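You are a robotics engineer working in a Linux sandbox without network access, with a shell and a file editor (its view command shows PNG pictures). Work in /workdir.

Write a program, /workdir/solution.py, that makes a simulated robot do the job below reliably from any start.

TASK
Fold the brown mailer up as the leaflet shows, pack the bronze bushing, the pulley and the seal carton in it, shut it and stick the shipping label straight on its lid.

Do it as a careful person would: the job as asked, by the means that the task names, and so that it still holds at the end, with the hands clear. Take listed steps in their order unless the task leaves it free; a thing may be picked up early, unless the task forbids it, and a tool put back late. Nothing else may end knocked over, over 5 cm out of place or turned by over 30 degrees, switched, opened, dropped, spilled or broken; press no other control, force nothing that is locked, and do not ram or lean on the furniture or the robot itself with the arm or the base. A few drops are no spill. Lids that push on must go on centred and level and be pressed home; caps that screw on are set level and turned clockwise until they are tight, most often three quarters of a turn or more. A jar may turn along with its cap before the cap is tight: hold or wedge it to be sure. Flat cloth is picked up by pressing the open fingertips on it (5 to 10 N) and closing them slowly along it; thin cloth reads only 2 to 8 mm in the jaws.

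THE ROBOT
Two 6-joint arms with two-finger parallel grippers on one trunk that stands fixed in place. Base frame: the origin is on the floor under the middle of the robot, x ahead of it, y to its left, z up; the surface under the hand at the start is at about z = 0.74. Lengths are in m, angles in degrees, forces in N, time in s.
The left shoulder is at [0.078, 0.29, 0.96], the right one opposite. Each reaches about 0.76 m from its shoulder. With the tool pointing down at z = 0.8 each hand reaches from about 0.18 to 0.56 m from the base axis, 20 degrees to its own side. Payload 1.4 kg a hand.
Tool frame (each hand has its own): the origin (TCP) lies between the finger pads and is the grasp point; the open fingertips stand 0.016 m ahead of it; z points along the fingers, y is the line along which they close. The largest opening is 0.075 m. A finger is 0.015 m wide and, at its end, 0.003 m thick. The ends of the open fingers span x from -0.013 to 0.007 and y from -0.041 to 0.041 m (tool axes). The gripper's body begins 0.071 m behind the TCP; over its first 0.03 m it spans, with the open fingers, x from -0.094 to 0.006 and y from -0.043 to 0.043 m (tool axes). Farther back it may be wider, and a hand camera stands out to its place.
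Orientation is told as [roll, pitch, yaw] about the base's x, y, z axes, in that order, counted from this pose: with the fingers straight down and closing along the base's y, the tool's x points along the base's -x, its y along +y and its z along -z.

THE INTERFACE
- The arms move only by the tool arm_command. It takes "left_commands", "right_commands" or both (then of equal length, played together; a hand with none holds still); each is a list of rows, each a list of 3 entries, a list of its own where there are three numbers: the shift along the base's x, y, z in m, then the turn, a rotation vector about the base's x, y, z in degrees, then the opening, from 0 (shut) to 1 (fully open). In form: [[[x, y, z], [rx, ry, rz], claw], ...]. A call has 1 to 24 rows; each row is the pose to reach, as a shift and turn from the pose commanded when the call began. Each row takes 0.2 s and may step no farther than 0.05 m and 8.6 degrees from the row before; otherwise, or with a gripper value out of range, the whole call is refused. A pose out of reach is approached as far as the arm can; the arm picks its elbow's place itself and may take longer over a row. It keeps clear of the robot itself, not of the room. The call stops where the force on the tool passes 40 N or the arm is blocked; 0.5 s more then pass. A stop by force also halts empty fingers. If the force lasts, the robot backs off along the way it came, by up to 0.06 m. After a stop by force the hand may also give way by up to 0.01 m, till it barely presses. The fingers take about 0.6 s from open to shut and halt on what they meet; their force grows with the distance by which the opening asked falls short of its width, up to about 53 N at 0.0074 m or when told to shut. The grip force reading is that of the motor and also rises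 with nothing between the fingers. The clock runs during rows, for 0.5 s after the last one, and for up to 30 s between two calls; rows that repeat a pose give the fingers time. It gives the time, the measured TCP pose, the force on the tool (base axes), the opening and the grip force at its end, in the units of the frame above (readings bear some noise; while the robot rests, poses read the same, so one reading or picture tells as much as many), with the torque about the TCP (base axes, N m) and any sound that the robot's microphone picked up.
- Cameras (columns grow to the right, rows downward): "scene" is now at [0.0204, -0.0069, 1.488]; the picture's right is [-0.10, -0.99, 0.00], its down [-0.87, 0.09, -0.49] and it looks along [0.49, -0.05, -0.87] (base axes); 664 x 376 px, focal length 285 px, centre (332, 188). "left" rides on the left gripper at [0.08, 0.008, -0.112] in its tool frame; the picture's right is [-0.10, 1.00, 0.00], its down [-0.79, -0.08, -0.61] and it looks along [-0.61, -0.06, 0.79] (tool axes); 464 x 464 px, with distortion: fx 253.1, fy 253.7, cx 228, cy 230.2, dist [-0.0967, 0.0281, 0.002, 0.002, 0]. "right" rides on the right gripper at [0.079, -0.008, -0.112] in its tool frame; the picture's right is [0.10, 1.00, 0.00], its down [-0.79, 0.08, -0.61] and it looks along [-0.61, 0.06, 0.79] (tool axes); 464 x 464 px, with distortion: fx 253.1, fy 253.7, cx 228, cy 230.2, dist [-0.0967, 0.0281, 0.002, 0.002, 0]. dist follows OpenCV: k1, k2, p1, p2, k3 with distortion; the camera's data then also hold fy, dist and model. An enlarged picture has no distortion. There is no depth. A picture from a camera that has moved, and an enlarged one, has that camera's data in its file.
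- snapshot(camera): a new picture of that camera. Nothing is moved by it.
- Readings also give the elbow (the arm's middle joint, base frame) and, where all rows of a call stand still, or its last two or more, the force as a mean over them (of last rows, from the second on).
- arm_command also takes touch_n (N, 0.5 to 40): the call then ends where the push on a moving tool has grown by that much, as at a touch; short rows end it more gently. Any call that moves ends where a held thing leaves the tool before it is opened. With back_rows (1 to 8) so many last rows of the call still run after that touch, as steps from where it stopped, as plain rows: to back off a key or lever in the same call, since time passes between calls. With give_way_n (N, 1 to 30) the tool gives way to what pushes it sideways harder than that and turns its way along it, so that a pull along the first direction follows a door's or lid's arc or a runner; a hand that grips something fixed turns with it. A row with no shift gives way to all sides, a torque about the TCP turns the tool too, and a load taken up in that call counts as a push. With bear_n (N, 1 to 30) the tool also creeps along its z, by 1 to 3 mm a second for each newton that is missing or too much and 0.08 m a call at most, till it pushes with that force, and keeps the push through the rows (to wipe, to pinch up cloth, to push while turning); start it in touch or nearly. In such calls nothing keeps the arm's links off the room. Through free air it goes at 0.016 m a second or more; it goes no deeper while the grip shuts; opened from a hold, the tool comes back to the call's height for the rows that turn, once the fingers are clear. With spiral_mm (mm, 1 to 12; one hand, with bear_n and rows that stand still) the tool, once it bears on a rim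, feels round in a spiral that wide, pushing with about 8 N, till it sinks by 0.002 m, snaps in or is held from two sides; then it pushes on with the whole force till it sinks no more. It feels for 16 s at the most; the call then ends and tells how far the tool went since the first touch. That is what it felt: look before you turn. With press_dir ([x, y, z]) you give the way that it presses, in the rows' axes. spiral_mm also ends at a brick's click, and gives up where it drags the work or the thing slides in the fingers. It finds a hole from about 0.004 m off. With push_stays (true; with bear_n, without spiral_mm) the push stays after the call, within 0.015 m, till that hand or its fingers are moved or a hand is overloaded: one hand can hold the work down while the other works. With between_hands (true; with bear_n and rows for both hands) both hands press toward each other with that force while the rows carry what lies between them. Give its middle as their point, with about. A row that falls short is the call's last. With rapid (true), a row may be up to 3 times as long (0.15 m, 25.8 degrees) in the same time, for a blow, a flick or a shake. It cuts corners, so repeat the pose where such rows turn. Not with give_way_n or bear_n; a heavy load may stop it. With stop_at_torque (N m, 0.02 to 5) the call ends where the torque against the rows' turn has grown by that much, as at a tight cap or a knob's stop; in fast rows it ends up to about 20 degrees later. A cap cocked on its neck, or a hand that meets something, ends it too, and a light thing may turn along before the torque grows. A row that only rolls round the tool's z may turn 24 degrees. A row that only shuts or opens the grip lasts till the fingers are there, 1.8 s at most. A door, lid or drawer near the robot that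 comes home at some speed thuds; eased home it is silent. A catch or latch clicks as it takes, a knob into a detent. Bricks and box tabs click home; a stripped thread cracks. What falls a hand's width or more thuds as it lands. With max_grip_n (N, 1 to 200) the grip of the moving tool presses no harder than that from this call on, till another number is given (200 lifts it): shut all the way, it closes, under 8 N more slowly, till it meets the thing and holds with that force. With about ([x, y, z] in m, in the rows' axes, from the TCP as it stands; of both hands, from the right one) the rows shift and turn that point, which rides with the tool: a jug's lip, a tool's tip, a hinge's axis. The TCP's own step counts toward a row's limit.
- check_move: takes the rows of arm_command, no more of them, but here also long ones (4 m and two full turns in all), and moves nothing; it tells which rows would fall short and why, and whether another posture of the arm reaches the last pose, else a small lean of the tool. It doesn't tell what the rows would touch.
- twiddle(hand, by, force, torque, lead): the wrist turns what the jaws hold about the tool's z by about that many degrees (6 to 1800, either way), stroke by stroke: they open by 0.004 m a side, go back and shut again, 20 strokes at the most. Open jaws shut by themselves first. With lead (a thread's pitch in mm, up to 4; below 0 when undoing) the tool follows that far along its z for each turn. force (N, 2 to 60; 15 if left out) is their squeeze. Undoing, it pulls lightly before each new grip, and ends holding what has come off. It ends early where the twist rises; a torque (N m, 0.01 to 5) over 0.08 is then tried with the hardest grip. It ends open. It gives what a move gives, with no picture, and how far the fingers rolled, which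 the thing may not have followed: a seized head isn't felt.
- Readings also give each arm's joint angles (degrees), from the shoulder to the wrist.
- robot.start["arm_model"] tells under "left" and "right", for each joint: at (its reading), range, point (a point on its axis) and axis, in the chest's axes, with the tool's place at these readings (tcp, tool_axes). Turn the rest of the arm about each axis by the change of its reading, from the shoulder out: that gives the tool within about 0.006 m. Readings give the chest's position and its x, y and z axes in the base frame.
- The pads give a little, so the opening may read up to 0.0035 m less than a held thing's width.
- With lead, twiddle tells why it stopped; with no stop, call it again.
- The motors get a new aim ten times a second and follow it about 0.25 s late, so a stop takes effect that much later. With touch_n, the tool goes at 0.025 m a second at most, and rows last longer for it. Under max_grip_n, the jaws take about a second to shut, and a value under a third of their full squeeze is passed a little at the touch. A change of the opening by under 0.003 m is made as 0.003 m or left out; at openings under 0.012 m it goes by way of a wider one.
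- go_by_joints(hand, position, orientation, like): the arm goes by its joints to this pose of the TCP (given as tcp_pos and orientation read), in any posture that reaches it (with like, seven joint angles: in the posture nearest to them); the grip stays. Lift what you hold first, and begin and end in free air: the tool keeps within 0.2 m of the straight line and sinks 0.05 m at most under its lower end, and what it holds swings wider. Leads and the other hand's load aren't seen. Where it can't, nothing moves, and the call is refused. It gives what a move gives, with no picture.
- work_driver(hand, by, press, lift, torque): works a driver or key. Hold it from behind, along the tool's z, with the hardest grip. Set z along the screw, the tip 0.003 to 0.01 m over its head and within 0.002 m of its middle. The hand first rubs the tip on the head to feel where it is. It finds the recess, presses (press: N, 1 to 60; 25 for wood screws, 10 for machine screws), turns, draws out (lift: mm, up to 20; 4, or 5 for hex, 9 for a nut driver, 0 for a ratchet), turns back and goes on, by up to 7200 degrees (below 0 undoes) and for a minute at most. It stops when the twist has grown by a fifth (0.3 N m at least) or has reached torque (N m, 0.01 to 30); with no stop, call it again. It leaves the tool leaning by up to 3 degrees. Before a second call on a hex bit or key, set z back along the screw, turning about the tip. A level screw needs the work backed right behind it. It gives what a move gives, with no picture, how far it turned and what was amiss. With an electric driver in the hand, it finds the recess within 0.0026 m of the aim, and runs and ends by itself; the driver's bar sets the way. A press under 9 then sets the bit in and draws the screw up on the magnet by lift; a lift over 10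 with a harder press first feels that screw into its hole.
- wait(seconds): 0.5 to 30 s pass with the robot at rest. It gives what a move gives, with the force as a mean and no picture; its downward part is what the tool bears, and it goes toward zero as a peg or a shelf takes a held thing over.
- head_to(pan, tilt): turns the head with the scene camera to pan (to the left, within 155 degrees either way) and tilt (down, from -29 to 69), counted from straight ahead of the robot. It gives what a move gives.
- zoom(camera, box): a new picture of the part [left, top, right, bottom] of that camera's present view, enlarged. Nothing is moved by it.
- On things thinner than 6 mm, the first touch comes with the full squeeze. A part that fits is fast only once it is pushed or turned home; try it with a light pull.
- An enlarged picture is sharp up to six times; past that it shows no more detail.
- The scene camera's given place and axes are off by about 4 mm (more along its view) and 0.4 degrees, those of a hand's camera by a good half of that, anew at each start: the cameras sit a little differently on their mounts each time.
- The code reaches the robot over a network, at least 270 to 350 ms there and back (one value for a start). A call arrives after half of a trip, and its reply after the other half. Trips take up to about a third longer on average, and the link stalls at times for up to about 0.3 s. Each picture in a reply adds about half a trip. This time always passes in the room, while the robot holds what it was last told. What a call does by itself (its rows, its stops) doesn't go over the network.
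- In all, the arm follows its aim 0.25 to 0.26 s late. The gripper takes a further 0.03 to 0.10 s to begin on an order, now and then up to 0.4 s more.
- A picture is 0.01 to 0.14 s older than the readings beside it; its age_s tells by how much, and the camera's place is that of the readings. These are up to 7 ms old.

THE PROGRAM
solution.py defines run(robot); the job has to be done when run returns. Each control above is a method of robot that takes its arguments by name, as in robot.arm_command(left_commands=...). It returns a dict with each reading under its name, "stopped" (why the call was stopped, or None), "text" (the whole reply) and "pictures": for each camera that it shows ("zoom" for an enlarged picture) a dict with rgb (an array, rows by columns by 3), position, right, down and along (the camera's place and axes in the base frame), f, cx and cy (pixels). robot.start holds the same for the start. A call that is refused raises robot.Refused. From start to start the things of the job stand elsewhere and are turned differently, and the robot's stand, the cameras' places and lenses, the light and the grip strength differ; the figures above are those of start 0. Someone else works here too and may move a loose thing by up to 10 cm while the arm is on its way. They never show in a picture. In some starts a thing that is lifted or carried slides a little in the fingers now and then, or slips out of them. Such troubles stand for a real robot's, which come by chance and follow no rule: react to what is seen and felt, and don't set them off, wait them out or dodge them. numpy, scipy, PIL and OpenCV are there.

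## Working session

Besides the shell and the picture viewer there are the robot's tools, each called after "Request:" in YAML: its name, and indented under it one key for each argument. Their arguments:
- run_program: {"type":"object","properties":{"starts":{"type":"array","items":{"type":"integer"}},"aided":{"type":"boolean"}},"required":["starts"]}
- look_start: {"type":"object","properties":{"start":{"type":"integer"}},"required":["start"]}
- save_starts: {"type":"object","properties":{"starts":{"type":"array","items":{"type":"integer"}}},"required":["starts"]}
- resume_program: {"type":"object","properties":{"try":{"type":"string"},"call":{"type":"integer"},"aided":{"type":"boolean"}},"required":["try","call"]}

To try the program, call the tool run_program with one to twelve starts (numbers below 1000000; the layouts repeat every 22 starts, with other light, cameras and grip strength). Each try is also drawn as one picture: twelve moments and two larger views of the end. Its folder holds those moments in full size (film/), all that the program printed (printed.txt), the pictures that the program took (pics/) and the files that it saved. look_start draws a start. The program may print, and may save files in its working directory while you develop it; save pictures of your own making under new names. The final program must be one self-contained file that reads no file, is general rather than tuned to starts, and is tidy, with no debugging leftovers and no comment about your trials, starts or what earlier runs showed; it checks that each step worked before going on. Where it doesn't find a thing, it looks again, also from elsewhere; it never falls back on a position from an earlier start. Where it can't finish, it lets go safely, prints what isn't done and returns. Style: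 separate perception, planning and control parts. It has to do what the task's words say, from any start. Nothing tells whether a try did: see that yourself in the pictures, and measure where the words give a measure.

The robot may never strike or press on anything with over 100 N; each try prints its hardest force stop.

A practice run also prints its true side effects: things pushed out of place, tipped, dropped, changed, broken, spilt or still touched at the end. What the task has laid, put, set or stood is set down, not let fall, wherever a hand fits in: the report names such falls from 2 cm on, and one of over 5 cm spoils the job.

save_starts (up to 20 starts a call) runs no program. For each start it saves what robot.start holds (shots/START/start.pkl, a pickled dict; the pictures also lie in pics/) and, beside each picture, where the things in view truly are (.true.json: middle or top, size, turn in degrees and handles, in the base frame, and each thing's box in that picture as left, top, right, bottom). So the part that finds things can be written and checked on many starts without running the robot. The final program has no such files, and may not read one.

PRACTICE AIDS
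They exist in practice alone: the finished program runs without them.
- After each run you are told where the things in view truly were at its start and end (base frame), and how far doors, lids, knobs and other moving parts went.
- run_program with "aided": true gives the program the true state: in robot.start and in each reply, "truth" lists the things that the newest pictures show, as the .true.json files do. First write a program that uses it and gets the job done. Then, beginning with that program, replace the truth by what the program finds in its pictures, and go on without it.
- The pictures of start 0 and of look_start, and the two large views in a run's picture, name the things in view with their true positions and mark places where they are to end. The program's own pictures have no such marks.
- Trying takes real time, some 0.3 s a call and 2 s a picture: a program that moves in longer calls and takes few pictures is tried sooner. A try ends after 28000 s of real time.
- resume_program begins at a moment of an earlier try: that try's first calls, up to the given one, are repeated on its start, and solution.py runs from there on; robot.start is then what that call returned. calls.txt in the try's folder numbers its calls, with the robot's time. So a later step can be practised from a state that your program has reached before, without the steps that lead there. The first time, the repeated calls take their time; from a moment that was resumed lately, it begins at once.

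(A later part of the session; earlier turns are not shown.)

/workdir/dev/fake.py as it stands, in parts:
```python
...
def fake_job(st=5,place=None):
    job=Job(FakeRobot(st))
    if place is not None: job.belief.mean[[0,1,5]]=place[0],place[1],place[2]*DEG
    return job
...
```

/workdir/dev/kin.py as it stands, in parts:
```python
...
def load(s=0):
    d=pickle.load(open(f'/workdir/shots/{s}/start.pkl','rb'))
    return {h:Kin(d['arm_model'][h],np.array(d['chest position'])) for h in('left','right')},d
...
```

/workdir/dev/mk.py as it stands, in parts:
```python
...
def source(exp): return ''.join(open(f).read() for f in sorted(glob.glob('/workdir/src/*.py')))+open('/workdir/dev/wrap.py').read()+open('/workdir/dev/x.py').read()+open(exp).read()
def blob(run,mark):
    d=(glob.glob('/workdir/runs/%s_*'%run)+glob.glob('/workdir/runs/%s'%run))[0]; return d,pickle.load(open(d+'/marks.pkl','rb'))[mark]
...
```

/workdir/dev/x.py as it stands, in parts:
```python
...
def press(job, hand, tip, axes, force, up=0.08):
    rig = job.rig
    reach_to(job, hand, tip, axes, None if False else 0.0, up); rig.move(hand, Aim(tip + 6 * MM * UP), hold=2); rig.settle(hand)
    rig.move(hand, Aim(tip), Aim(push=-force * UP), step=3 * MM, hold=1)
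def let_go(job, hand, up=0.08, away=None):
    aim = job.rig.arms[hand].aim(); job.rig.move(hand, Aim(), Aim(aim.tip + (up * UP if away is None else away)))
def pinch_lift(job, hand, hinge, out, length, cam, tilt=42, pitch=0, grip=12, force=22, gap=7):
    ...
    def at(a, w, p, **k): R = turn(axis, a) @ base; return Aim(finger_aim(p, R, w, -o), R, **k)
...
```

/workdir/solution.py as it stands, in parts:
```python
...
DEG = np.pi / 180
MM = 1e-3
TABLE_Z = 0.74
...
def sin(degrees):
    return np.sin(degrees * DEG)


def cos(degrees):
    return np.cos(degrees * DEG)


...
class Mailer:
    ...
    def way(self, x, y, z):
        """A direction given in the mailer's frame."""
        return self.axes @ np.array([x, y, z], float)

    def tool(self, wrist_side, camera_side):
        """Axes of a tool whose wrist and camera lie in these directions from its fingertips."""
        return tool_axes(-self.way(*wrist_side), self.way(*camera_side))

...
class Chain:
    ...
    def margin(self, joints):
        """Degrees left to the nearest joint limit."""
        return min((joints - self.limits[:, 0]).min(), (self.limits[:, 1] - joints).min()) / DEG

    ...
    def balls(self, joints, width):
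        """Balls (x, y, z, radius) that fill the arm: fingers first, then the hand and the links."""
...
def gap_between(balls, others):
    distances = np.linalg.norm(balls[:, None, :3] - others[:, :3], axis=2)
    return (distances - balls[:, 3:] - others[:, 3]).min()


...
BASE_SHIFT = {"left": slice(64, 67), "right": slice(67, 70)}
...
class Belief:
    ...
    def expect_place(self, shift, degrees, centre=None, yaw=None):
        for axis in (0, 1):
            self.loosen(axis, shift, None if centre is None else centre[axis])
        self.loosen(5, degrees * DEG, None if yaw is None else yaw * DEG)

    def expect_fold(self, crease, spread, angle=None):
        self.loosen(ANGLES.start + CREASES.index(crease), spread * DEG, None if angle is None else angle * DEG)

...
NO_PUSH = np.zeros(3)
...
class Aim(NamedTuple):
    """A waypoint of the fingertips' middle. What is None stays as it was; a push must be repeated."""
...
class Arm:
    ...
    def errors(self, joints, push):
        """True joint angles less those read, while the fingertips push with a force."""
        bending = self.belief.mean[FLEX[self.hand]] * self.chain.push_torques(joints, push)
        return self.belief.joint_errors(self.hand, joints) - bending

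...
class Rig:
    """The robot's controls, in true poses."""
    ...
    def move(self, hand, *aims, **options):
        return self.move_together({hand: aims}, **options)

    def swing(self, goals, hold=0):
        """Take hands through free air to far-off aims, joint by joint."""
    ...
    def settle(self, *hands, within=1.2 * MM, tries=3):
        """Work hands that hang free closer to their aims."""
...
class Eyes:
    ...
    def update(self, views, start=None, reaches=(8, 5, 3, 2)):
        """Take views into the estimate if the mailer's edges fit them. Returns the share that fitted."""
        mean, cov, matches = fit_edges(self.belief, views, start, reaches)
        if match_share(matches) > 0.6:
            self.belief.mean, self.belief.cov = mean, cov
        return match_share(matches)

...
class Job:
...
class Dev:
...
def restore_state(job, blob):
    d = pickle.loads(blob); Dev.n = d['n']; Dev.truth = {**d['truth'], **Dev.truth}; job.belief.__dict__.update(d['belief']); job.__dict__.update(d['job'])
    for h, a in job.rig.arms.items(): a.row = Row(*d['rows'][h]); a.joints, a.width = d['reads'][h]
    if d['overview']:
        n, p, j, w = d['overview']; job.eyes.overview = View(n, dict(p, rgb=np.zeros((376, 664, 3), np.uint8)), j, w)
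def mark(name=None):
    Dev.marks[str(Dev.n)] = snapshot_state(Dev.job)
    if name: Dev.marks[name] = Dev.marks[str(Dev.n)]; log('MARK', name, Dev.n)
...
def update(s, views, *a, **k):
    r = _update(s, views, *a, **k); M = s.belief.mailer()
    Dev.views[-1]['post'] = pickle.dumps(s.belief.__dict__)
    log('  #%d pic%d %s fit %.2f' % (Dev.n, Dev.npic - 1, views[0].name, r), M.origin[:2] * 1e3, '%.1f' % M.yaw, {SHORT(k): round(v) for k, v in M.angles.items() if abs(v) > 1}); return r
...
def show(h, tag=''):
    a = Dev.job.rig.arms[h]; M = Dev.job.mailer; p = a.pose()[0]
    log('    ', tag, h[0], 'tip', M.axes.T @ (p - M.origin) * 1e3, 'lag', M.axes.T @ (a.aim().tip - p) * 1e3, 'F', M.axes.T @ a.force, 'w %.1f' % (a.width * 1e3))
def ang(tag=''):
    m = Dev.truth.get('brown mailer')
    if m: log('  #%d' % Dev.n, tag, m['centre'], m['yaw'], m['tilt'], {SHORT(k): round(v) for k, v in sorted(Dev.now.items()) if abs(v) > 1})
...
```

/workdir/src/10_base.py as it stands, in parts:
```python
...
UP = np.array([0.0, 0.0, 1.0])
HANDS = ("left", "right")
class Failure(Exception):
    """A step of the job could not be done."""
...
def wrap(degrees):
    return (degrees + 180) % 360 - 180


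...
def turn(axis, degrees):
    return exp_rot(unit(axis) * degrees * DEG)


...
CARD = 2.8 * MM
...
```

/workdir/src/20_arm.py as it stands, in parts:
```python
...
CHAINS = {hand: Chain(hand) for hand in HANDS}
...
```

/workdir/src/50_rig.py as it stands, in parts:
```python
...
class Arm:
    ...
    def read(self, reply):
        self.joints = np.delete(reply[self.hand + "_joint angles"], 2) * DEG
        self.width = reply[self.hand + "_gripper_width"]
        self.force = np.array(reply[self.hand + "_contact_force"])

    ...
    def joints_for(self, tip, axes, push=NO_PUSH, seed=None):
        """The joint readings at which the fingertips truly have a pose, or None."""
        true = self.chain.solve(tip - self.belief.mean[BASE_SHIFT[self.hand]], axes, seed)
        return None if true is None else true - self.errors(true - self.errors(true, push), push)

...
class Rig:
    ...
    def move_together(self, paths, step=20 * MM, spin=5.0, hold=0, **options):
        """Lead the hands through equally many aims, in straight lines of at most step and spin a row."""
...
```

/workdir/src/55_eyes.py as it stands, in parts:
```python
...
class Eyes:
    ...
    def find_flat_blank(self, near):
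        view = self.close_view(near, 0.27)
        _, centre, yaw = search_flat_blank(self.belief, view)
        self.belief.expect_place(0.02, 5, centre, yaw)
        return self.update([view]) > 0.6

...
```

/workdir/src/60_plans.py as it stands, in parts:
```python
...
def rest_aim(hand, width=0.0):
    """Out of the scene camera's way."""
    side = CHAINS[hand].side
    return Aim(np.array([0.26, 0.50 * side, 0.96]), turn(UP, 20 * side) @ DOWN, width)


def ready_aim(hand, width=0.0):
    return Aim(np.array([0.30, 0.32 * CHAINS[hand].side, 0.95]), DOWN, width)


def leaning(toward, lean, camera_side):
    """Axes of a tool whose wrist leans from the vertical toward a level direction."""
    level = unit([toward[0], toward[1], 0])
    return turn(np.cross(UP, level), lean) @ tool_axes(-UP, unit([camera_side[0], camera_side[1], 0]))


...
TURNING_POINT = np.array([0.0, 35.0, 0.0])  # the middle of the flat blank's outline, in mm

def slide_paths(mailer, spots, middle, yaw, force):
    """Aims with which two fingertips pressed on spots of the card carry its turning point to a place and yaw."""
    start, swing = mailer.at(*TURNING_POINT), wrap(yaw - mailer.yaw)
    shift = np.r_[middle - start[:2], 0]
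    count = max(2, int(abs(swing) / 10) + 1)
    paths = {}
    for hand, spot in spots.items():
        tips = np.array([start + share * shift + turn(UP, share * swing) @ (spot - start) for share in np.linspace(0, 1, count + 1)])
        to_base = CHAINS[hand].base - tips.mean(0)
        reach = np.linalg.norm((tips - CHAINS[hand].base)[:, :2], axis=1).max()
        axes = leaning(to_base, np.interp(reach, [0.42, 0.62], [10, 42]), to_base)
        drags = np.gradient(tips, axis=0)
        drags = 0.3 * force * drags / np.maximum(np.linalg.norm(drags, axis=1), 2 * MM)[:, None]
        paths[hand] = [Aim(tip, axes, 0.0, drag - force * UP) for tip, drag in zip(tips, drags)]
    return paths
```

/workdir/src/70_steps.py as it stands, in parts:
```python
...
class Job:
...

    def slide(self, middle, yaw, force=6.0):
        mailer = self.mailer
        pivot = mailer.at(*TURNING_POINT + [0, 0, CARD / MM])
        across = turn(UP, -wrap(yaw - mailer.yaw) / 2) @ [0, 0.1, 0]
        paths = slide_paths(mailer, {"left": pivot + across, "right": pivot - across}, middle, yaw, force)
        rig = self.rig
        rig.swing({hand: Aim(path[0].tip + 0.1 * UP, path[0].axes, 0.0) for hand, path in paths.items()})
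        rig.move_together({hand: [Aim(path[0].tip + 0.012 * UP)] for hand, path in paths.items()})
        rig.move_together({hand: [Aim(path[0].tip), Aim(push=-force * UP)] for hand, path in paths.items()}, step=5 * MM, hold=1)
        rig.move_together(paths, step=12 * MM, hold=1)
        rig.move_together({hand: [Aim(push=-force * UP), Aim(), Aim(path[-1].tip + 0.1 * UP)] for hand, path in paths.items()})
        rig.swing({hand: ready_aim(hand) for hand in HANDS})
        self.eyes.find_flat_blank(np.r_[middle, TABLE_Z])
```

```bash
cd /workdir && for f in dev/wrap.py dev/x.py dev/mk.py dev/out.sh dev/off.py dev/fake.py dev/e3.py dev/e4.py dev/e6.py dev/mont.py; do echo "### $f"; cat $f; done
```

```text
### dev/wrap.py


# ---------------------------------------------------------------- development wrapper
import pickle, time, traceback, inspect
np.set_printoptions(suppress=True, precision=1, linewidth=220)
_log = open('log.txt', 'w')
def log(*a): print(*a, file=_log, flush=True)
SHORT = lambda k: ''.join(w[0] for w in k.replace('brown mailer ', '').replace('lid wing','Wing').replace('wall top','Top').replace('outer wall','Outer').replace('inner wall','Inner').split())
class Dev:
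    n = 0; truth = {}; now = {}; marks = {}; views = []; job = None; last = None; npic = 0
class Proxy:
    def __init__(s, robot): s._r = robot; s.start = robot.start; s.note(robot.start)
    def note(s, r):
        Dev.last = r
        for t in r.get('truth') or []: Dev.truth[t['name']] = t
        Dev.now = {t['name'].replace('brown mailer ', ''): t['now'] for t in r.get('truth') or [] if 'now' in t}
    def __getattr__(s, name):
        def call(**kw):
            r = getattr(s._r, name)(**kw); Dev.n += 1; s.note(r)
            ex = {k: v for k, v in r.items() if not k.startswith(('left_', 'right_', 'chest', 'head', 'truth', 'pict', 'text', 'time', 'left joints', 'right joints')) and v is not None and v != ''}
            if ex: log('   #%d EXTRA' % Dev.n, ex)
            return r
        return call
def viewdata(v, rgb=True): return (v.name, {k: x for k, x in v.picture.items() if rgb or k != 'rgb'}, v.joints, v.widths)
def snapshot_state(job):
    ov = job.eyes.overview
    return pickle.dumps(dict(n=Dev.n, truth=Dev.truth, belief=job.belief.__dict__, rows={h: tuple(a.row) for h, a in job.rig.arms.items()},
        reads={h: (a.joints, a.width) for h, a in job.rig.arms.items()}, overview=ov and viewdata(ov, False),
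        job={k: v for k, v in job.__dict__.items() if k not in ('belief', 'rig', 'eyes')}))
def restore_state(job, blob):
    d = pickle.loads(blob); Dev.n = d['n']; Dev.truth = {**d['truth'], **Dev.truth}; job.belief.__dict__.update(d['belief']); job.__dict__.update(d['job'])
    for h, a in job.rig.arms.items(): a.row = Row(*d['rows'][h]); a.joints, a.width = d['reads'][h]
    if d['overview']:
        n, p, j, w = d['overview']; job.eyes.overview = View(n, dict(p, rgb=np.zeros((376, 664, 3), np.uint8)), j, w)
def mark(name=None):
    Dev.marks[str(Dev.n)] = snapshot_state(Dev.job)
    if name: Dev.marks[name] = Dev.marks[str(Dev.n)]; log('MARK', name, Dev.n)
_play, _view, _update = Rig.play, Rig.view, Eyes.update
def play(s, rows, hold=0, **o):
    try: return _play(s, rows, hold, **o)
    finally:
        mark()
        if getattr(Dev, 'trace', False): ang(); [show(h) for h in rows]
def view(s, name, box=None):
    v = _view(s, name, box); Dev.views.append(dict(view=viewdata(v), n=Dev.n, prior=pickle.dumps(Dev.job.belief.__dict__), truth=Dev.last.get('truth'))); Dev.npic += 1; return v
def update(s, views, *a, **k):
    r = _update(s, views, *a, **k); M = s.belief.mailer()
    Dev.views[-1]['post'] = pickle.dumps(s.belief.__dict__)
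    log('  #%d pic%d %s fit %.2f' % (Dev.n, Dev.npic - 1, views[0].name, r), M.origin[:2] * 1e3, '%.1f' % M.yaw, {SHORT(k): round(v) for k, v in M.angles.items() if abs(v) > 1}); return r
Rig.play, Rig.view, Eyes.update = play, view, update
def show(h, tag=''):
    a = Dev.job.rig.arms[h]; M = Dev.job.mailer; p = a.pose()[0]
    log('    ', tag, h[0], 'tip', M.axes.T @ (p - M.origin) * 1e3, 'lag', M.axes.T @ (a.aim().tip - p) * 1e3, 'F', M.axes.T @ a.force, 'w %.1f' % (a.width * 1e3))
def ang(tag=''):
    m = Dev.truth.get('brown mailer')
    if m: log('  #%d' % Dev.n, tag, m['centre'], m['yaw'], m['tilt'], {SHORT(k): round(v) for k, v in sorted(Dev.now.items()) if abs(v) > 1})
def peek(x=0, y=20, z=40, r=0.2): return Dev.job.eyes.close_view(Dev.job.mailer.at(x, y, z), r)
def run(robot):
    if 'left_tcp_pos' not in robot.start: robot.start.update({k: v for k, v in pickle.load(open('/workdir/shots/0/start.pkl', 'rb')).items() if k != 'truth'})
    job = Dev.job = Job(Proxy(robot)); t = time.time()
    if 'RESUME' in globals(): restore_state(job, RESUME)
    try: exp(job)
    except Exception:
        log(traceback.format_exc()[-900:]); ang('failed'); peek()
    finally:
        pickle.dump(Dev.views, open('views.pkl', 'wb')); pickle.dump(Dev.marks, open('marks.pkl', 'wb')); log('calls', Dev.n, 'real %.0f s' % (time.time() - t))
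### dev/x.py
def finger_aim(place, axes, width, side):
    "middle of the fingertips when the finger on the given side has its pad's tip at a place"
    return place - axes[:, 1] * np.sign(axes[:, 1] @ side) * width / 2
def reach_to(job, hand, tip, axes, width=0.0, up=0.08):
    job.rig.swing({hand: Aim(tip + up * UP, axes, width)})
def press(job, hand, tip, axes, force, up=0.08):
    rig = job.rig
    reach_to(job, hand, tip, axes, None if False else 0.0, up); rig.move(hand, Aim(tip + 6 * MM * UP), hold=2); rig.settle(hand)
    rig.move(hand, Aim(tip), Aim(push=-force * UP), step=3 * MM, hold=1)
def let_go(job, hand, up=0.08, away=None):
    aim = job.rig.arms[hand].aim(); job.rig.move(hand, Aim(), Aim(aim.tip + (up * UP if away is None else away)))
def pinch_lift(job, hand, hinge, out, length, cam, tilt=42, pitch=0, grip=12, force=22, gap=7):
    rig, M = job.rig, job.mailer; o = M.way(*out, 0); axis = np.cross(o, UP); w0 = min(JAW_SPAN, (length + 2 * gap) * MM)
    place = M.at(*hinge, 2.8) - o * (w0 - length * MM) / 2
    base = leaning(M.way(*cam, 0), pitch, M.way(*cam, 0))
    def at(a, w, p, **k): R = turn(axis, a) @ base; return Aim(finger_aim(p, R, w, -o), R, **k)
    rig.swing({hand: at(-3, w0, place + 0.07 * UP, width=w0)})
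    rig.move(hand, at(-3, w0, place + 0.006 * UP), hold=2); rig.settle(hand); show(hand, 'hover')
    down = -force * UP
    rig.move(hand, at(-3, w0, place), Aim(push=down), step=3 * MM, hold=1); show(hand, 'pressed')
    rig.move(hand, Aim(width=0.02, push=down), hold=6, max_grip_n=grip); w = rig.arms[hand].width; place = place + o * (w0 - w) / 2; show(hand, 'pinched')
    rig.move(hand, *[at(a, w, place, push=down) for a in np.linspace(0, tilt, 8)], spin=4, hold=2); ang('lifted'); show(hand)
    peek(hinge[0], hinge[1], 20, 0.12)
    rig.move(hand, Aim(width=JAW_SPAN, push=down), hold=1, max_grip_n=200)
    rig.move(hand, at(tilt, w, place + 0.01 * UP), at(10, w, place + 0.07 * UP)); ang('rest')
### dev/mk.py
"python3 dev/mk.py exp.py [RUN MARK]: builds solution.py for an experiment"
import sys,glob,pickle
def source(exp): return ''.join(open(f).read() for f in sorted(glob.glob('/workdir/src/*.py')))+open('/workdir/dev/wrap.py').read()+open('/workdir/dev/x.py').read()+open(exp).read()
def blob(run,mark):
    d=(glob.glob('/workdir/runs/%s_*'%run)+glob.glob('/workdir/runs/%s'%run))[0]; return d,pickle.load(open(d+'/marks.pkl','rb'))[mark]
if __name__=='__main__':
    s=source(sys.argv[1])
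    if len(sys.argv)>2:
        d,b=blob(*sys.argv[2:4]); s+='\nRESUME='+repr(b)+'\n'; print(d.split('/')[-1],'call',pickle.loads(b)['n'])
    compile(s,'solution.py','exec'); open('/workdir/solution.py','w').write(s)
### dev/out.sh
#!/bin/bash
d=$(ls -d /workdir/runs/* | sort -t/ -k4 -n | tail -1); sed 's/  */ /g' $d/log.txt | cut -c1-${W:-260}; [ -n "$1" ] && python3 /workdir/dev/mont.py "$@"; date
### dev/off.py
"offline helpers"
import sys,os,glob,pickle,time
sys.path.insert(0,'/workdir/dev'); import mont
for f in sorted(glob.glob('/workdir/src/*.py')): exec(compile(open(f).read(),f,'exec'))
np.set_printoptions(suppress=True,precision=2,linewidth=200)
def oldview(r):
    name={'zoom':'scene','hzleft':'left','hzright':'right'}.get(r['cam'],r['cam']); R=r['read']
    return View(name,r['pic'],{h:np.array(R[h+'_joint angles'])[[0,1,3,4,5,6]]*DEG for h in HANDS},{h:R[h+'_gripper_width'] for h in HANDS})
def draw(b,v,state=None,im=None,col=(0,255,0),k=1):
    im=cv2.resize(v.picture['rgb'][:,:,::-1],None,fx=k,fy=k,interpolation=cv2.INTER_CUBIC) if im is None else im
    o=Outline(b.mailer(state),b.camera(v,state)[0],b.robot_balls(v,state))
    for u in o.pixels: cv2.circle(im,tuple(np.round(((u+.5)*k-.5)*16).astype(int).tolist()),16,col,-1,cv2.LINE_AA,4)
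    return im
### dev/fake.py
"offline robot: exec after off.py"
class FakeRobot:
    def __init__(s,st=5): s.start=pickle.load(open('/workdir/shots/%d/start.pkl'%st,'rb'))
def fake_job(st=5,place=None):
    job=Job(FakeRobot(st))
    if place is not None: job.belief.mean[[0,1,5]]=place[0],place[1],place[2]*DEG
    return job
def put(arm,aim):
    q=arm.joints_for(aim.tip,aim.axes); arm.joints=q; arm.width=aim.width or 0; arm.row=Row(q,q,arm.width,NO_PUSH,np.zeros(6))
### dev/e3.py
def exp(job):
    job.get_bearings(); ang(); mark('cal')
    b=job.belief
    for h in HANDS: log(b.mean[OFFSETS[h]]/DEG,b.mean[BASE_SHIFT[h]]/MM)
    Dev.trace=True
    job.slide(np.array([0.39,0.10]),0); mark('s1')
    Dev.trace=False
    if abs(job.mailer.yaw)>5: job.slide(np.array([0.39,0.10]),0); ang()
    mark('side')
    pinch_lift(job,'left',(0,214.2),(0,1),57.6,(-1,0)); job.rig.swing({'left':rest_aim('left')}); peek(0,150,20,0.15); ang(); mark('tuck')
### dev/e4.py
def exp(job):
    rig=job.rig; h='left'; rig.swing({h:ready_aim(h)})
    c=lambda:np.array(Dev.truth['brown mailer']['centre'])
    spot=job.mailer.at(0,40,2.8); sg=1
    X=np.array([1.,0,0]); Y=np.array([0,1.,0])
    for name,R,w,N in [('vert',leaning(X,0,-X),0,6),('vert',leaning(X,0,-X),0,14),('vert',leaning(X,0,-X),0,3),('cam25',leaning(-X,25,-X),0,6),('cam25',leaning(-X,25,-X),0,14),('side25',leaning(Y,25,-X),0,6),('pad15',leaning(Y,15,-X),0.04,6),('pad15',leaning(Y,15,-X),0.04,14)]:
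        p=finger_aim(spot,R,w,Y) if w else spot
        rig.swing({h:Aim(p+0.05*UP,R,w)}); rig.move(h,Aim(p+0.006*UP),hold=1); rig.move(h,Aim(p),Aim(push=-N*UP),step=3*MM,hold=1)
        out=[]; cs=c()
        for d in (X,-X):
            c0=c(); t0=rig.arms[h].pose()[0]; f=-N*UP+0.65*N*d; p=p+0.05*d
            rig.move(h,Aim(push=f),Aim(p,push=f),step=8*MM,hold=1)
            out+=['tip',(rig.arms[h].pose()[0]-t0)[:2]*1e3,'card',(c()-c0)[:2]*1e3,'F',rig.arms[h].force]
        log(name,N,*out); rig.move(h,Aim(push=-N*UP),Aim(),Aim(p+0.05*UP)); spot=spot+c()-cs
### dev/e6.py
def exp(job):
    rig=job.rig; middle=np.array([0.44,0.10])
    for swing,co,force,mu,step,r,lean in ((-50,1,8,.4,12,.1,15),(50,1,8,.4,12,.1,15),(-50,1,8,.4,30,.1,15),(50,0,8,.4,30,.1,15),(-50,1,4,.4,20,.1,15),(50,1,14,.4,20,.1,15)):
        mailer=job.mailer; yaw=mailer.yaw+swing
        pivot = mailer.at(*TURNING_POINT + [0, 0, CARD / MM])
        across = turn(UP, -swing / 2+15) @ [0, r, 0]
        paths = slide_paths(mailer, {"left": pivot + across, "right": pivot - across}, middle, yaw, force)
        for h,p in paths.items():
            tb=CHAINS[h].base-p[len(p)//2].tip
            paths[h]=[a._replace(axes=turn(UP,co*s)@leaning(tb,lean+(10 if h=='right' else -5),tb),push=a.push*[mu/.3,mu/.3,1]) for a,s in zip(p,np.linspace(-swing/2,swing/2,len(p)))]
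        rig.swing({hand: Aim(path[0].tip + 0.08 * UP, path[0].axes, 0.0) for hand, path in paths.items()})
        rig.move_together({hand: [Aim(path[0].tip + 0.008 * UP)] for hand, path in paths.items()},hold=1)
        rig.move_together({hand: [Aim(path[0].tip), Aim(push=-force * UP)] for hand, path in paths.items()}, step=5 * MM, hold=1)
        def st():
            m=Dev.truth['brown mailer']; B=turn(UP,m['yaw']); c=np.array(m['centre'])
            return m['yaw'],np.array([(B.T@(rig.arms[h].pose()[0]-c)*1e3).round()[:2] for h in HANDS]).ravel()
        y0,s0=st(); rig.move_together(paths,step=step*MM,spin=8,hold=1); y1,s1=st()
        log((swing,co,force,mu,step,r),'turned',y1-y0,'slip',s1-s0,'lag',*[((rig.arms[h].aim().tip-rig.arms[h].pose()[0])*1e3).round() for h in HANDS])
        rig.move_together({hand: [Aim(push=-force * UP), Aim(), Aim(path[-1].tip + 0.08 * UP)] for hand, path in paths.items()})
        rig.swing({hand: ready_aim(hand) for hand in HANDS})
        job.eyes.find_flat_blank(np.r_[middle, TABLE_Z])
### dev/mont.py
import sys,pickle,cv2,numpy as np,glob
def lastrun(): return sorted(glob.glob('/workdir/runs/*'),key=lambda s:int(s.split('/')[-1].split('_')[0]))[-1]
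def mont(ims,cols=2,w=664,out='/workdir/tmp/a.png'):
    ims=[cv2.resize(i,(w,int(i.shape[0]*w/i.shape[1])),interpolation=cv2.INTER_AREA) if i.shape[1]>w else i for i in ims]
    rows=[]
    for k in range(0,len(ims),cols):
        r=ims[k:k+cols]; H=max(i.shape[0] for i in r)
        r=np.hstack([np.pad(i,((0,H-i.shape[0]),(0,0),(0,0))) for i in r]); rows.append(r)
    W=max(r.shape[1] for r in rows)
    cv2.imwrite(out,np.vstack([np.pad(r,((0,0),(0,W-r.shape[1]),(0,0))) for r in rows]))
if __name__=='__main__':
    a=sys.argv[1:]; cols=int(a[0]); w=int(a[1]); run=lastrun()
    if len(a)>3: run=glob.glob('/workdir/runs/%s_*'%a[3])[0]
    fs=sorted(f for f in glob.glob(run+'/pics/*.png') if not f.split('/')[-1].startswith('000'))
    idx=eval('list(np.r_[%s])'%a[2]) if len(a)>2 and a[2]!='all' else range(len(fs))
    ims=[]
    for i in idx:
        if i>=len(fs): continue
        im=cv2.imread(fs[i]); cv2.putText(im,str(i),(5,30),0,1,(0,255,255),2); ims.append(im)
    print(run,len(fs)); mont(ims,cols,w)
```

View /workdir/start0/pics/000_scene.png

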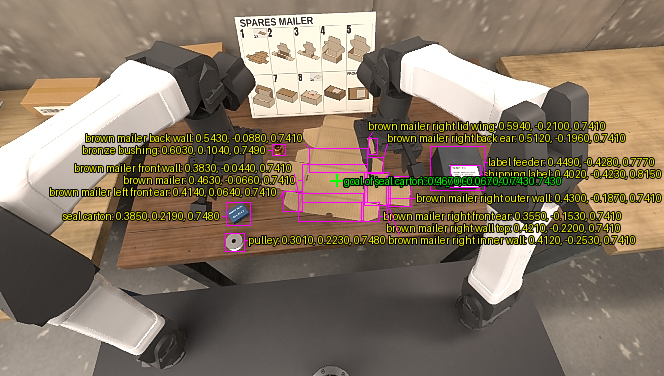

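```bash
cd /workdir
cat > dev/dry.py <<'E'
"python3 dev/dry.py exp.py RUN MARK : reach/clearance check with an ideal robot"
import sys,os; sys.path.insert(0,'/workdir/dev'); import mk,pickle,numpy as np
os.chdir('/workdir/tmp')
src=mk.source(sys.argv[1]); exec(compile(src,'solution.py','exec'))
log=print
st=pickle.load(open('/workdir/shots/5/start.pkl','rb'))
class R:
    start=st
job=Dev.job=Job(R()); restore_state(job,mk.blob(*sys.argv[2:4])[1])
def play(s,rows,hold=0,**o):
    n=max(map(len,rows.values())); gap=1; mar=99; low=9
    for k in range(n):
        for h,r in rows.items(): a=s.arms[h]; a.row=r[min(k,len(r)-1)]; a.joints=a.row.wanted; a.width=a.row.width; mar=min(mar,a.chain.margin(a.joints))
        B={h:a.chain.balls(a.joints+a.errors(a.joints,NO_PUSH),a.width)+np.r_[a.belief.mean[BASE_SHIFT[h]],0] for h,a in s.arms.items()}
        gap=min(gap,gap_between(*B.values())); low=min([low]+[(B[h][20:,2]-B[h][20:,3]).min()-TABLE_Z for h in rows])
    Dev.n+=1
    if gap<0.04 or mar<6 or low<0.015: print('   !',Dev.n,list(rows),n,'rows gap %.0f margin %.0f low %.0f'%(gap*1e3,mar,low*1e3),[a.joints/DEG for h,a in s.arms.items() if h in rows])
    return {}
Rig.play=play; Rig.settle=lambda *a,**k:None; Rig.turn_head=lambda *a:None
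peek=ang=show=mark=lambda *a,**k:None
for n in ('update','close_view','survey','find_flat_blank'): setattr(Eyes,n,lambda *a,**k:1)
Rig.view=lambda *a,**k:None
DRY=True
exp(job); print('ok',Dev.n)
E
cat >> dev/x.py <<'E'
def relook(job, shift=0.008, r=0.26, **folds):
    job.belief.expect_place(shift, 3)
    for k, (a, s) in folds.items(): job.belief.expect_fold(k.replace('_', ' '), s, a)
    return job.eyes.update([peek(0, 40, 30, r)], reaches=(12, 8, 5, 3, 2))
E
cat > dev/e7.py <<'E'
def exp(job):
    rig=job.rig; relook(job,tuck_flap=(19,5)); M=job.mailer
    hold=M.tool((0,-sin(45),cos(45)),(-1,0,0))
    press(job,'right',M.at(0,-22,2.8),hold,18)
    T=lambda e:M.tool((0,cos(e),sin(e)),(-1,0,0))
    A=lambda y,z,e,**k:Aim(M.at(0,y,z),T(e),0.0,**k)
    h='left'
    rig.swing({h:A(295,70,42)}); rig.move(h,A(295,8,40),hold=2); rig.settle(h); rig.move(h,A(285,4,40),A(255,4,40),step=8*MM,hold=1); ang('under'); show(h); peek(0,200,30,.15)
    rig.move(h,A(250,30,35),A(235,60,28),A(210,95,20),A(180,118,20),step=12*MM,hold=1); ang('up'); show(h); peek(0,120,50,.18)
    rig.move(h,A(125,70,20),A(85,45,20),step=12*MM,hold=1); ang('in'); show(h); peek(0,100,50,.18); mark('in')
    def arc(a,r=52): return A(51.7+r*cos(a)+4*sin(a),1.4+r*sin(a)-4*cos(a),np.interp(a,[60,160],[20,45]))
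    for a0,a1 in ((60,90),(90,120),(120,140),(140,160)):
        rig.move(h,*[arc(a) for a in np.linspace(a0,a1,4)],step=8*MM,hold=1); ang(a1); show(h); show('right'); peek(0,50,50,.18)
    rig.move(h,*[arc(a) for a in np.linspace(160,70,8)],A(150,80,25),step=15*MM,hold=1); ang('rest')
    rig.move(h,A(250,150,40)); let_go(job,'right',away=M.way(0,-.06,.06)); ang(); peek(0,50,50,.18); mark('back')
E
python3 dev/dry.py dev/e7.py 025 tuck && python3 dev/mk.py dev/e7.py 025 tuck
```

```text
Traceback (most recent call last):
  File "/workdir/dev/dry.py", line 4, in <module>
    src=mk.source(sys.argv[1]); exec(compile(src,'solution.py','exec'))
  File "/workdir/dev/mk.py", line 3, in source
    def source(exp): return ''.join(open(f).read() for f in sorted(glob.glob('/workdir/src/*.py')))+open('/workdir/dev/wrap.py').read()+open('/workdir/dev/x.py').read()+open(exp).read()
                                                                                                                                                                         ~~~~^^^^^
FileNotFoundError: [Errno 2] No such file or directory: 'dev/e7.py'
```

```bash
cd /workdir && sed -i "s#^os.chdir('/workdir/tmp')#sys.argv[1]=os.path.abspath(sys.argv[1]); os.chdir('/workdir/tmp')#" dev/dry.py && python3 dev/dry.py dev/e7.py 025 tuck && python3 dev/mk.py dev/e7.py 025 tuck
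```

```text
Traceback (most recent call last):
  File "/workdir/dev/dry.py", line 24, in <module>
    exp(job); print('ok',Dev.n)
    ~~~^^^^^
  File "solution.py", line 1118, in exp
  File "solution.py", line 836, in swing
Failure: the left hand cannot reach [0.5 0.3 0.8]
```

```bash
cd /workdir && cat > tmp/r.py <<'E'
exec(open('dev/off.py').read()); exec(open('dev/fake.py').read())
for place in ((.369,.069,-20),(.40,.05,0),(.36,.03,0),(.40,.0,20)):
  job=fake_job(5,place); M=job.mailer; a=job.rig.arms['left']; print(place)
  for y,z,e in ((295,70,42),(290,8,40),(290,8,55),(180,118,20),(180,118,35),(85,45,20),(85,45,35),(0,20,45)):
    out=[]
    for cam in ((-1,0,0),(1,0,0),(0,0,1),(0,0,-1)):
        q=a.joints_for(M.at(0,y,z),M.tool((0,cos(e),sin(e)),cam)); out.append('   -' if q is None else '%4.0f'%a.chain.margin(q))
    print('  ',(y,z,e),*out, None if q is None else (q/DEG).round())
E
python3 tmp/r.py
```

```text
(0.369, 0.069, -20)
   (295, 70, 42)    -    -    -    - None
   (290, 8, 40)    -    -    -    - None
   (290, 8, 55)    -    -    4    - None
   (180, 118, 20)    -    -    -    - None
   (180, 118, 35)    -    -    -    - None
   (85, 45, 20)    1    -    8    - None
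   (85, 45, 35)   22    -   27    3 [   5.   44.   96.   59.   37. -115.]
   (0, 20, 45)   43    -   39   31 [ 22.  38. 109.  31.  45. -87.]
(0.4, 0.05, 0)
   (295, 70, 42)   14    -   18    - None
   (290, 8, 40)   21    -   25    - None
   (290, 8, 55)   35    -   38    7 [ -18.   38.  107.   46.   57. -111.]
   (180, 118, 20)   10    -   16    - None
   (180, 118, 35)   25    -   30   12 [  -9.   27.  106.   60.   36. -106.]
   (85, 45, 20)   18    -   18   18 [  1.  38. 118.  19.  20. -86.]
   (85, 45, 35)   33    -   31   33 [  7.  31. 119.  19.  35. -78.]
   (0, 20, 45)   45    -    7   48 [ 24.  35. 115.   6.  50. -58.]
(0.36, 0.03, 0)
   (295, 70, 42)   22    -   25    - None
   (290, 8, 40)   31    -   33    - None
   (290, 8, 55)   43    -   46    8 [ -16.   31.  120.   39.   57. -110.]
   (180, 118, 20)   21    -   24    - None
   (180, 118, 35)   34    -   36   17 [  -6.   18.  118.   52.   35. -101.]
   (85, 45, 20)   18    -   18   19 [  5.  32. 132.  -0.  21. -74.]
   (85, 45, 35)   33    -   25   34 [ 11.  25. 131.   7.  36. -71.]
   (0, 20, 45)   47    -    1   50 [ 30.  31. 124.  -3.  52. -51.]
(0.4, 0.0, 20)
   (295, 70, 42)   40    -   34   27 [-21.   5. 145.  30.  42. -91.]
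   (290, 8, 40)   38    -   35   27 [-21.  22. 148.  10.  40. -91.]
   (290, 8, 55)   37    -   29   26 [-10.  14. 149.   9.  56. -77.]
   (180, 118, 20)   20    -    5   20 [ -4.   2. 155. -15.  25. -50.]
   (180, 118, 35)   35    -    9   29 [  3.  -4. 146.   7.  41. -53.]
   (85, 45, 20)   27    -    -   24 [ 16.  34. 151. -64.  40. -25.]
   (85, 45, 35)   38    -    -   31 [ 21.  22. 144. -30.  52. -33.]
   (0, 20, 45)   56    4    -   54 [ 34.  34. 121. -16.  65. -27.]
```

```bash
cd /workdir && python3 - <<'E'
import re
p='src/60_plans.py'; s=open(p).read()
s=s[:s.index('def slide_paths')]+'''def slide_paths(start, spots, middle, swing, force):
    """Aims with which two fingertips pressed on spots of the card turn it about a point and carry that to a place."""
    shift = np.r_[middle - start[:2], 0]
    shares = np.linspace(0, 1, max(3, int(abs(swing) / 10) + 2))
    paths = {}
    for hand, spot in spots.items():
        tips = np.array([start + share * shift + turn(UP, share * swing) @ (spot - start) for share in shares])
        to_base = CHAINS[hand].base - tips.mean(0)
        reach = np.linalg.norm((tips - CHAINS[hand].base)[:, :2], axis=1).max()
        axes = leaning(to_base, np.interp(reach, [0.40, 0.62], [12, 42]), to_base)
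        drags = np.gradient(tips, axis=0)
        drags = 0.4 * force * drags / np.maximum(np.linalg.norm(drags, axis=1), 2 * MM)[:, None]
        paths[hand] = [
            Aim(tip, turn(UP, (share - 0.5) * swing) @ axes, 0.0, drag - force * UP)
            for share, tip, drag in zip(shares, tips, drags)
        ]
    return paths
'''
open(p,'w').write(s)
p='src/70_steps.py'; s=open(p).read()
s=s[:s.index('    def slide(')]+'''    def drag(self, paths, force):
        rig = self.rig
        rig.swing({hand: Aim(path[0].tip + 0.08 * UP, path[0].axes, 0.0) for hand, path in paths.items()})
        rig.move_together({hand: [Aim(path[0].tip + 0.008 * UP)] for hand, path in paths.items()}, hold=1)
        rig.move_together({hand: [Aim(path[0].tip), Aim(push=-force * UP)] for hand, path in paths.items()}, step=5 * MM, hold=1)
        rig.move_together(paths, step=30 * MM, spin=8, hold=1)
        rig.move_together({hand: [Aim(push=-force * UP), Aim(), Aim(path[-1].tip + 0.08 * UP)] for hand, path in paths.items()})

    def place_blank(self, middle, yaw, force=8.0):
        """Slide the flat blank till its middle lies at a place and it has a yaw."""
        for _ in range(8):
            mailer = self.mailer
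            pivot, swing = mailer.at(*TURNING_POINT + [0, 0, CARD / MM]), wrap(yaw - mailer.yaw)
            if abs(swing) < 5 and np.linalg.norm(middle - pivot[:2]) < 0.015:
                return
            swing = np.clip(1.15 * swing, -55, 55)
            across = turn(UP, -swing / 2) @ [0, 0.1, 0]
            self.drag(slide_paths(pivot, {"left": pivot + across, "right": pivot - across}, middle, swing, force), force)
            self.rig.swing({hand: ready_aim(hand) for hand in HANDS})
            self.eyes.find_flat_blank(np.r_[middle, TABLE_Z])
        raise Failure("the flat mailer could not be brought into place")
'''
open(p,'w').write(s)
E
cat > dev/e8.py <<'E'
def exp(job):
    job.place_blank(np.array([0.40,0.08]),5); ang(); mark('side')
    pinch_lift(job,'left',(0,214.2),(0,1),57.6,(-1,0)); job.rig.swing({'left':rest_aim('left')}); ang(); mark('tuck')
E
python3 dev/mk.py dev/e8.py 025 cal
```

```text
025_start5 call 40
```

Request:
resume_program:
  try: "025_start5"
  call: 40
  aided: true

```text
start 5: the program ran to its end; ended at 244 s after 57 calls; force stops 0; side effects: none; picture: runs/029_start5/film.png
truly, at the start (base frame, m): brown mailer middle [0.353, 0.16, 0.741], turned -91.0 degrees; bronze bushing middle [0.293, 0.471, 0.749], turned 61.0 degrees; brown mailer inside top [0.357, 0.16, 0.743], turned -91.0 degrees; pulley middle [0.457, 0.446, 0.748], turned 45.0 degrees; seal carton middle [0.604, 0.357, 0.748], turned 109.0 degrees; shipping label middle [0.375, -0.267, 0.815], turned -94.0 degrees; label feeder middle [0.423, -0.27, 0.777], turned -94.0 degrees; brown mailer left front ear middle [0.274, 0.275, 0.741], turned to -0.0 degrees (shut 90.0, open 0.0); brown mailer left outer wall middle [0.356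, 0.285, 0.741], turned to -0.0 degrees (shut 90.0, open 0.0); brown mailer left wall top middle [0.357, 0.32, 0.741], turned to -0.0 degrees (shut 90.0, open 0.0); brown mailer left inner wall middle [0.358, 0.354, 0.741], turned to -0.0 degrees (shut 90.0, open 0.0); brown mailer front wall middle [0.27, 0.162, 0.741], turned to 0.0 degrees (shut 90.0, open 0.0); brown mailer left back ear middle [0.437, 0.271, 0.741], turned to 0.0 degrees (shut 90.0, open 0.0); brown mailer back wall middle [0.436, 0.158, 0.741], turned to -0.0 degrees (shut 90.0, open 0.0); brown mailer right front ear middle [0.269, 0.05, 0.741], turned to -0.0 degrees (shut 90.0, open 0.0); brown mailer left lid wing middle [0.52, 0.261, 0.741], turned to 0.0 degrees (shut 90.0, open 0.0)
truly, at the end (base frame, m): brown mailer middle [0.399, 0.045, 0.742], turned -1.0 degrees; bronze bushing middle [0.293, 0.471, 0.749], turned 61.0 degrees; brown mailer inside top [0.399, 0.049, 0.743], turned -1.0 degrees; pulley middle [0.457, 0.446, 0.748], turned 45.0 degrees; seal carton middle [0.604, 0.357, 0.748], turned 109.0 degrees; shipping label middle [0.375, -0.267, 0.815], turned -94.0 degrees; label feeder middle [0.423, -0.27, 0.777], turned -94.0 degrees; brown mailer left lid wing middle [0.297, 0.211, 0.742], turned to 0.1 degrees (shut 90.0, open 0.0); brown mailer tuck flap middle [0.404, 0.287, 0.742], turned to 0.1 degrees (shut 90.0, open 0.0); brown mailer lid middle [0.402, 0.209, 0.742], turned to 0.0 degrees (shut 90.0, open 0.0); brown mailer left back ear middle [0.288, 0.129, 0.742], turned to 0.1 degrees (shut 90.0, open 0.0); brown mailer back wall middle [0.4, 0.128, 0.742], turned to -0.0 degrees (shut 90.0, open 0.0); brown mailer right lid wing middle [0.507, 0.207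, 0.742], turned to 0.1 degrees (shut 90.0, open 0.0); brown mailer left outer wall middle [0.274, 0.047, 0.742], turned to 0.0 degrees (shut 90.0, open 0.0); brown mailer left wall top middle [0.239, 0.048, 0.742], turned to 0.0 degrees (shut 90.0, open 0.0); brown mailer left inner wall middle [0.205, 0.049, 0.742], turned to 0.0 degrees (shut 90.0, open 0.0)
truly, parts that move: brown mailer left front ear turns from 90 (shut) to 0 (open) degrees: -0 at the start, -0 to 0.1 on the way, 0.1 at the end; brown mailer left outer wall turns from 90 (shut) to 0 (open) degrees: -0 at the start, -0 to -0 on the way, 0 at the end; brown mailer left wall top turns from 90 (shut) to 0 (open) degrees: -0 at the start, -0 to -0 on the way, 0 at the end; brown mailer left inner wall turns from 90 (shut) to 0 (open) degrees: -0 at the start, -0 to -0 on the way, 0 at the end; brown mailer front wall turns from 90 (shut) to 0 (open) degrees: 0 at the start, 0 to 0.1 on the way, -0 at the end; brown mailer left back ear turns from 90 (shut) to 0 (open) degrees: 0 at the start, 0 to 0.1 on the way, 0.1 at the end; brown mailer back wall turns from 90 (shut) to 0 (open) degrees: -0 at the start, -0 to -0 on the way, -0 at the end; brown mailer right front ear turns from 90 (shut) to 0 (open) degrees: -0 at the start, -0 to 0.1 on the way, 0.1 at the end
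```

```bash
cd /workdir && dev/out.sh
```

```text
 #47 pic0 scene fit 0.98 [372.4 74.3] -50.7 {}
 #54 pic1 scene fit 0.94 [392.2 57.4] -25.9 {}
 #61 pic2 scene fit 0.94 [404.5 50.7] -13.6 {}
 #68 pic3 scene fit 0.94 [407.9 48.6] -8.9 {}
 #75 pic4 scene fit 0.94 [408.9 46.7] -5.1 {}
 #82 pic5 scene fit 0.93 [408.6 46.9] -3.2 {}
 #89 pic6 scene fit 0.94 [408.4 46.2] -2.2 {}
 #96 pic7 scene fit 0.94 [408.2 45.3] -1.3 {}
Traceback (most recent call last):
 File "solution.py", line 1087, in run
 try: exp(job)
 ~~~^^^^^
 File "solution.py", line 1122, in exp
 job.place_blank(np.array([0.40,0.08]),5); ang(); mark('side')
 ~~~~~~~~~~~~~~~^^^^^^^^^^^^^^^^^^^^^^^^^
 File "solution.py", line 1025, in place_blank
 raise Failure("the flat mailer could not be brought into place")
<run_path>.Failure: the flat mailer could not be brought into place

 #96 failed [0.399, 0.045, 0.742] -1.0 0 {}
calls 97 real 133 s
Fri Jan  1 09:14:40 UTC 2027
```

```bash
cd /workdir && sed 's/  */ /g' runs/028_start5/log.txt | grep -v pic; sed 's/  */ /g' runs/026_start5/log.txt | cut -c1-220 | head -20
```

```text
(-50, 1, 8, 0.4, 12, 0.1) turned -35.0 slip [ -2. 9. -13. -15.] lag [18. -1. -1.] [-8. -2. -4.]
(50, 1, 8, 0.4, 12, 0.1) turned 37.0 slip [ 0. -18. 13. 14.] lag [-13. -2. -3.] [ 1. 1. -2.]
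(-50, 1, 8, 0.4, 30, 0.1) turned -43.0 slip [-1. 9. -8. 1.] lag [ 6. 2. -2.] [-7. -2. -2.]
(50, 0, 8, 0.4, 30, 0.1) turned 30.0 slip [ 4. -19. 11. 32.] lag [-15. 1. -3.] [ 6. 2. -2.]
(-50, 1, 4, 0.4, 20, 0.1) turned -35.0 slip [ -3. 18. -14. -23.] lag [ 6. -0. -1.] [-5. -2. -3.]
(50, 1, 14, 0.4, 20, 0.1) turned 37.0 slip [ 8. -14. 8. 10.] lag [-16. -0. -2.] [ 7. 5. -3.]
calls 121 real 110 s
vert 6 tip [68.4 -2.8] card [49. -3.] F [-6.1 1.7 6.1] tip [-68.9 5.3] card [-55. 6.] F [ 6.2 -0.2 6.1]
vert 14 tip [102. -5.9] card [85. -8.] F [-7.1 0.5 11.8] tip [-116.1 5.8] card [-100. 6.] F [ 7.9 0.1 15.6]
vert 3 tip [61.8 -2.7] card [20. -1.] F [-4.9 0.9 1.6] tip [-64.1 4.8] card [-35. 2.] F [ 2.4 0.5 -0.6]
cam25 6 tip [64.1 -3.1] card [41. -3.] F [-4. 0.7 5.5] tip [-59. 0.8] card [-43. 0.] F [ 4.5 -0.2 5.4]
 #70 EXTRA {'left hand out of reach, approached as far as the arm can': "row 8 (row 8: the arm would meet the robot's body; short by 0.003 m and 0.0 degrees)"}
 exp(job)
 ~~~^^^^^
 File "solution.py", line 1118, in exp
 rig.move(h,Aim(push=f),Aim(p,push=f),step=8*MM,hold=1)
 ~~~~~~~~^^^^^^^^^^^^^^^^^^^^^^^^^^^^^^^^^^^^^^^^^^^^^^
 File "solution.py", line 827, in move
 return self.move_together({hand: aims}, **options)
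 ~~~~~~~~~~~~~~~~~~^^^^^^^^^^^^^^^^^^^^^^^^^
 File "solution.py", line 824, in move_together
 return self.play({hand: rows[hand][1:] for hand in paths}, hold, **options)
 ~~~~~~~~~^^^^^^^^^^^^^^^^^^^^^^^^^^^^^^^^^^^^^^^^^^^^^^^^^^^^^^^^^^^
 File "solution.py", line 1055, in play
 try: return _play(s, rows, hold, **o)
 ~~~~~^^^^^^^^^^^^^^^^^^^^
 File "solution.py", line 791, in play
```

```bash
cd /workdir && python3 dev/mont.py 3 440 0:4,8 029; ls runs/029_start5 runs/029_start5/film
```

```text
/workdir/runs/029_start5 9
runs/029_start5:
calls.txt
film
film.png
log.txt
marks.pkl
pics
printed.txt
solution.py
views.pkl

runs/029_start5/film:
00_111s.png
01_118s.png
02_126s.png
03_144s.png
04_154s.png
05_163s.png
06_173s.png
07_182s.png
08_192s.png
09_217s.png
10_232s.png
11_244s.png
```

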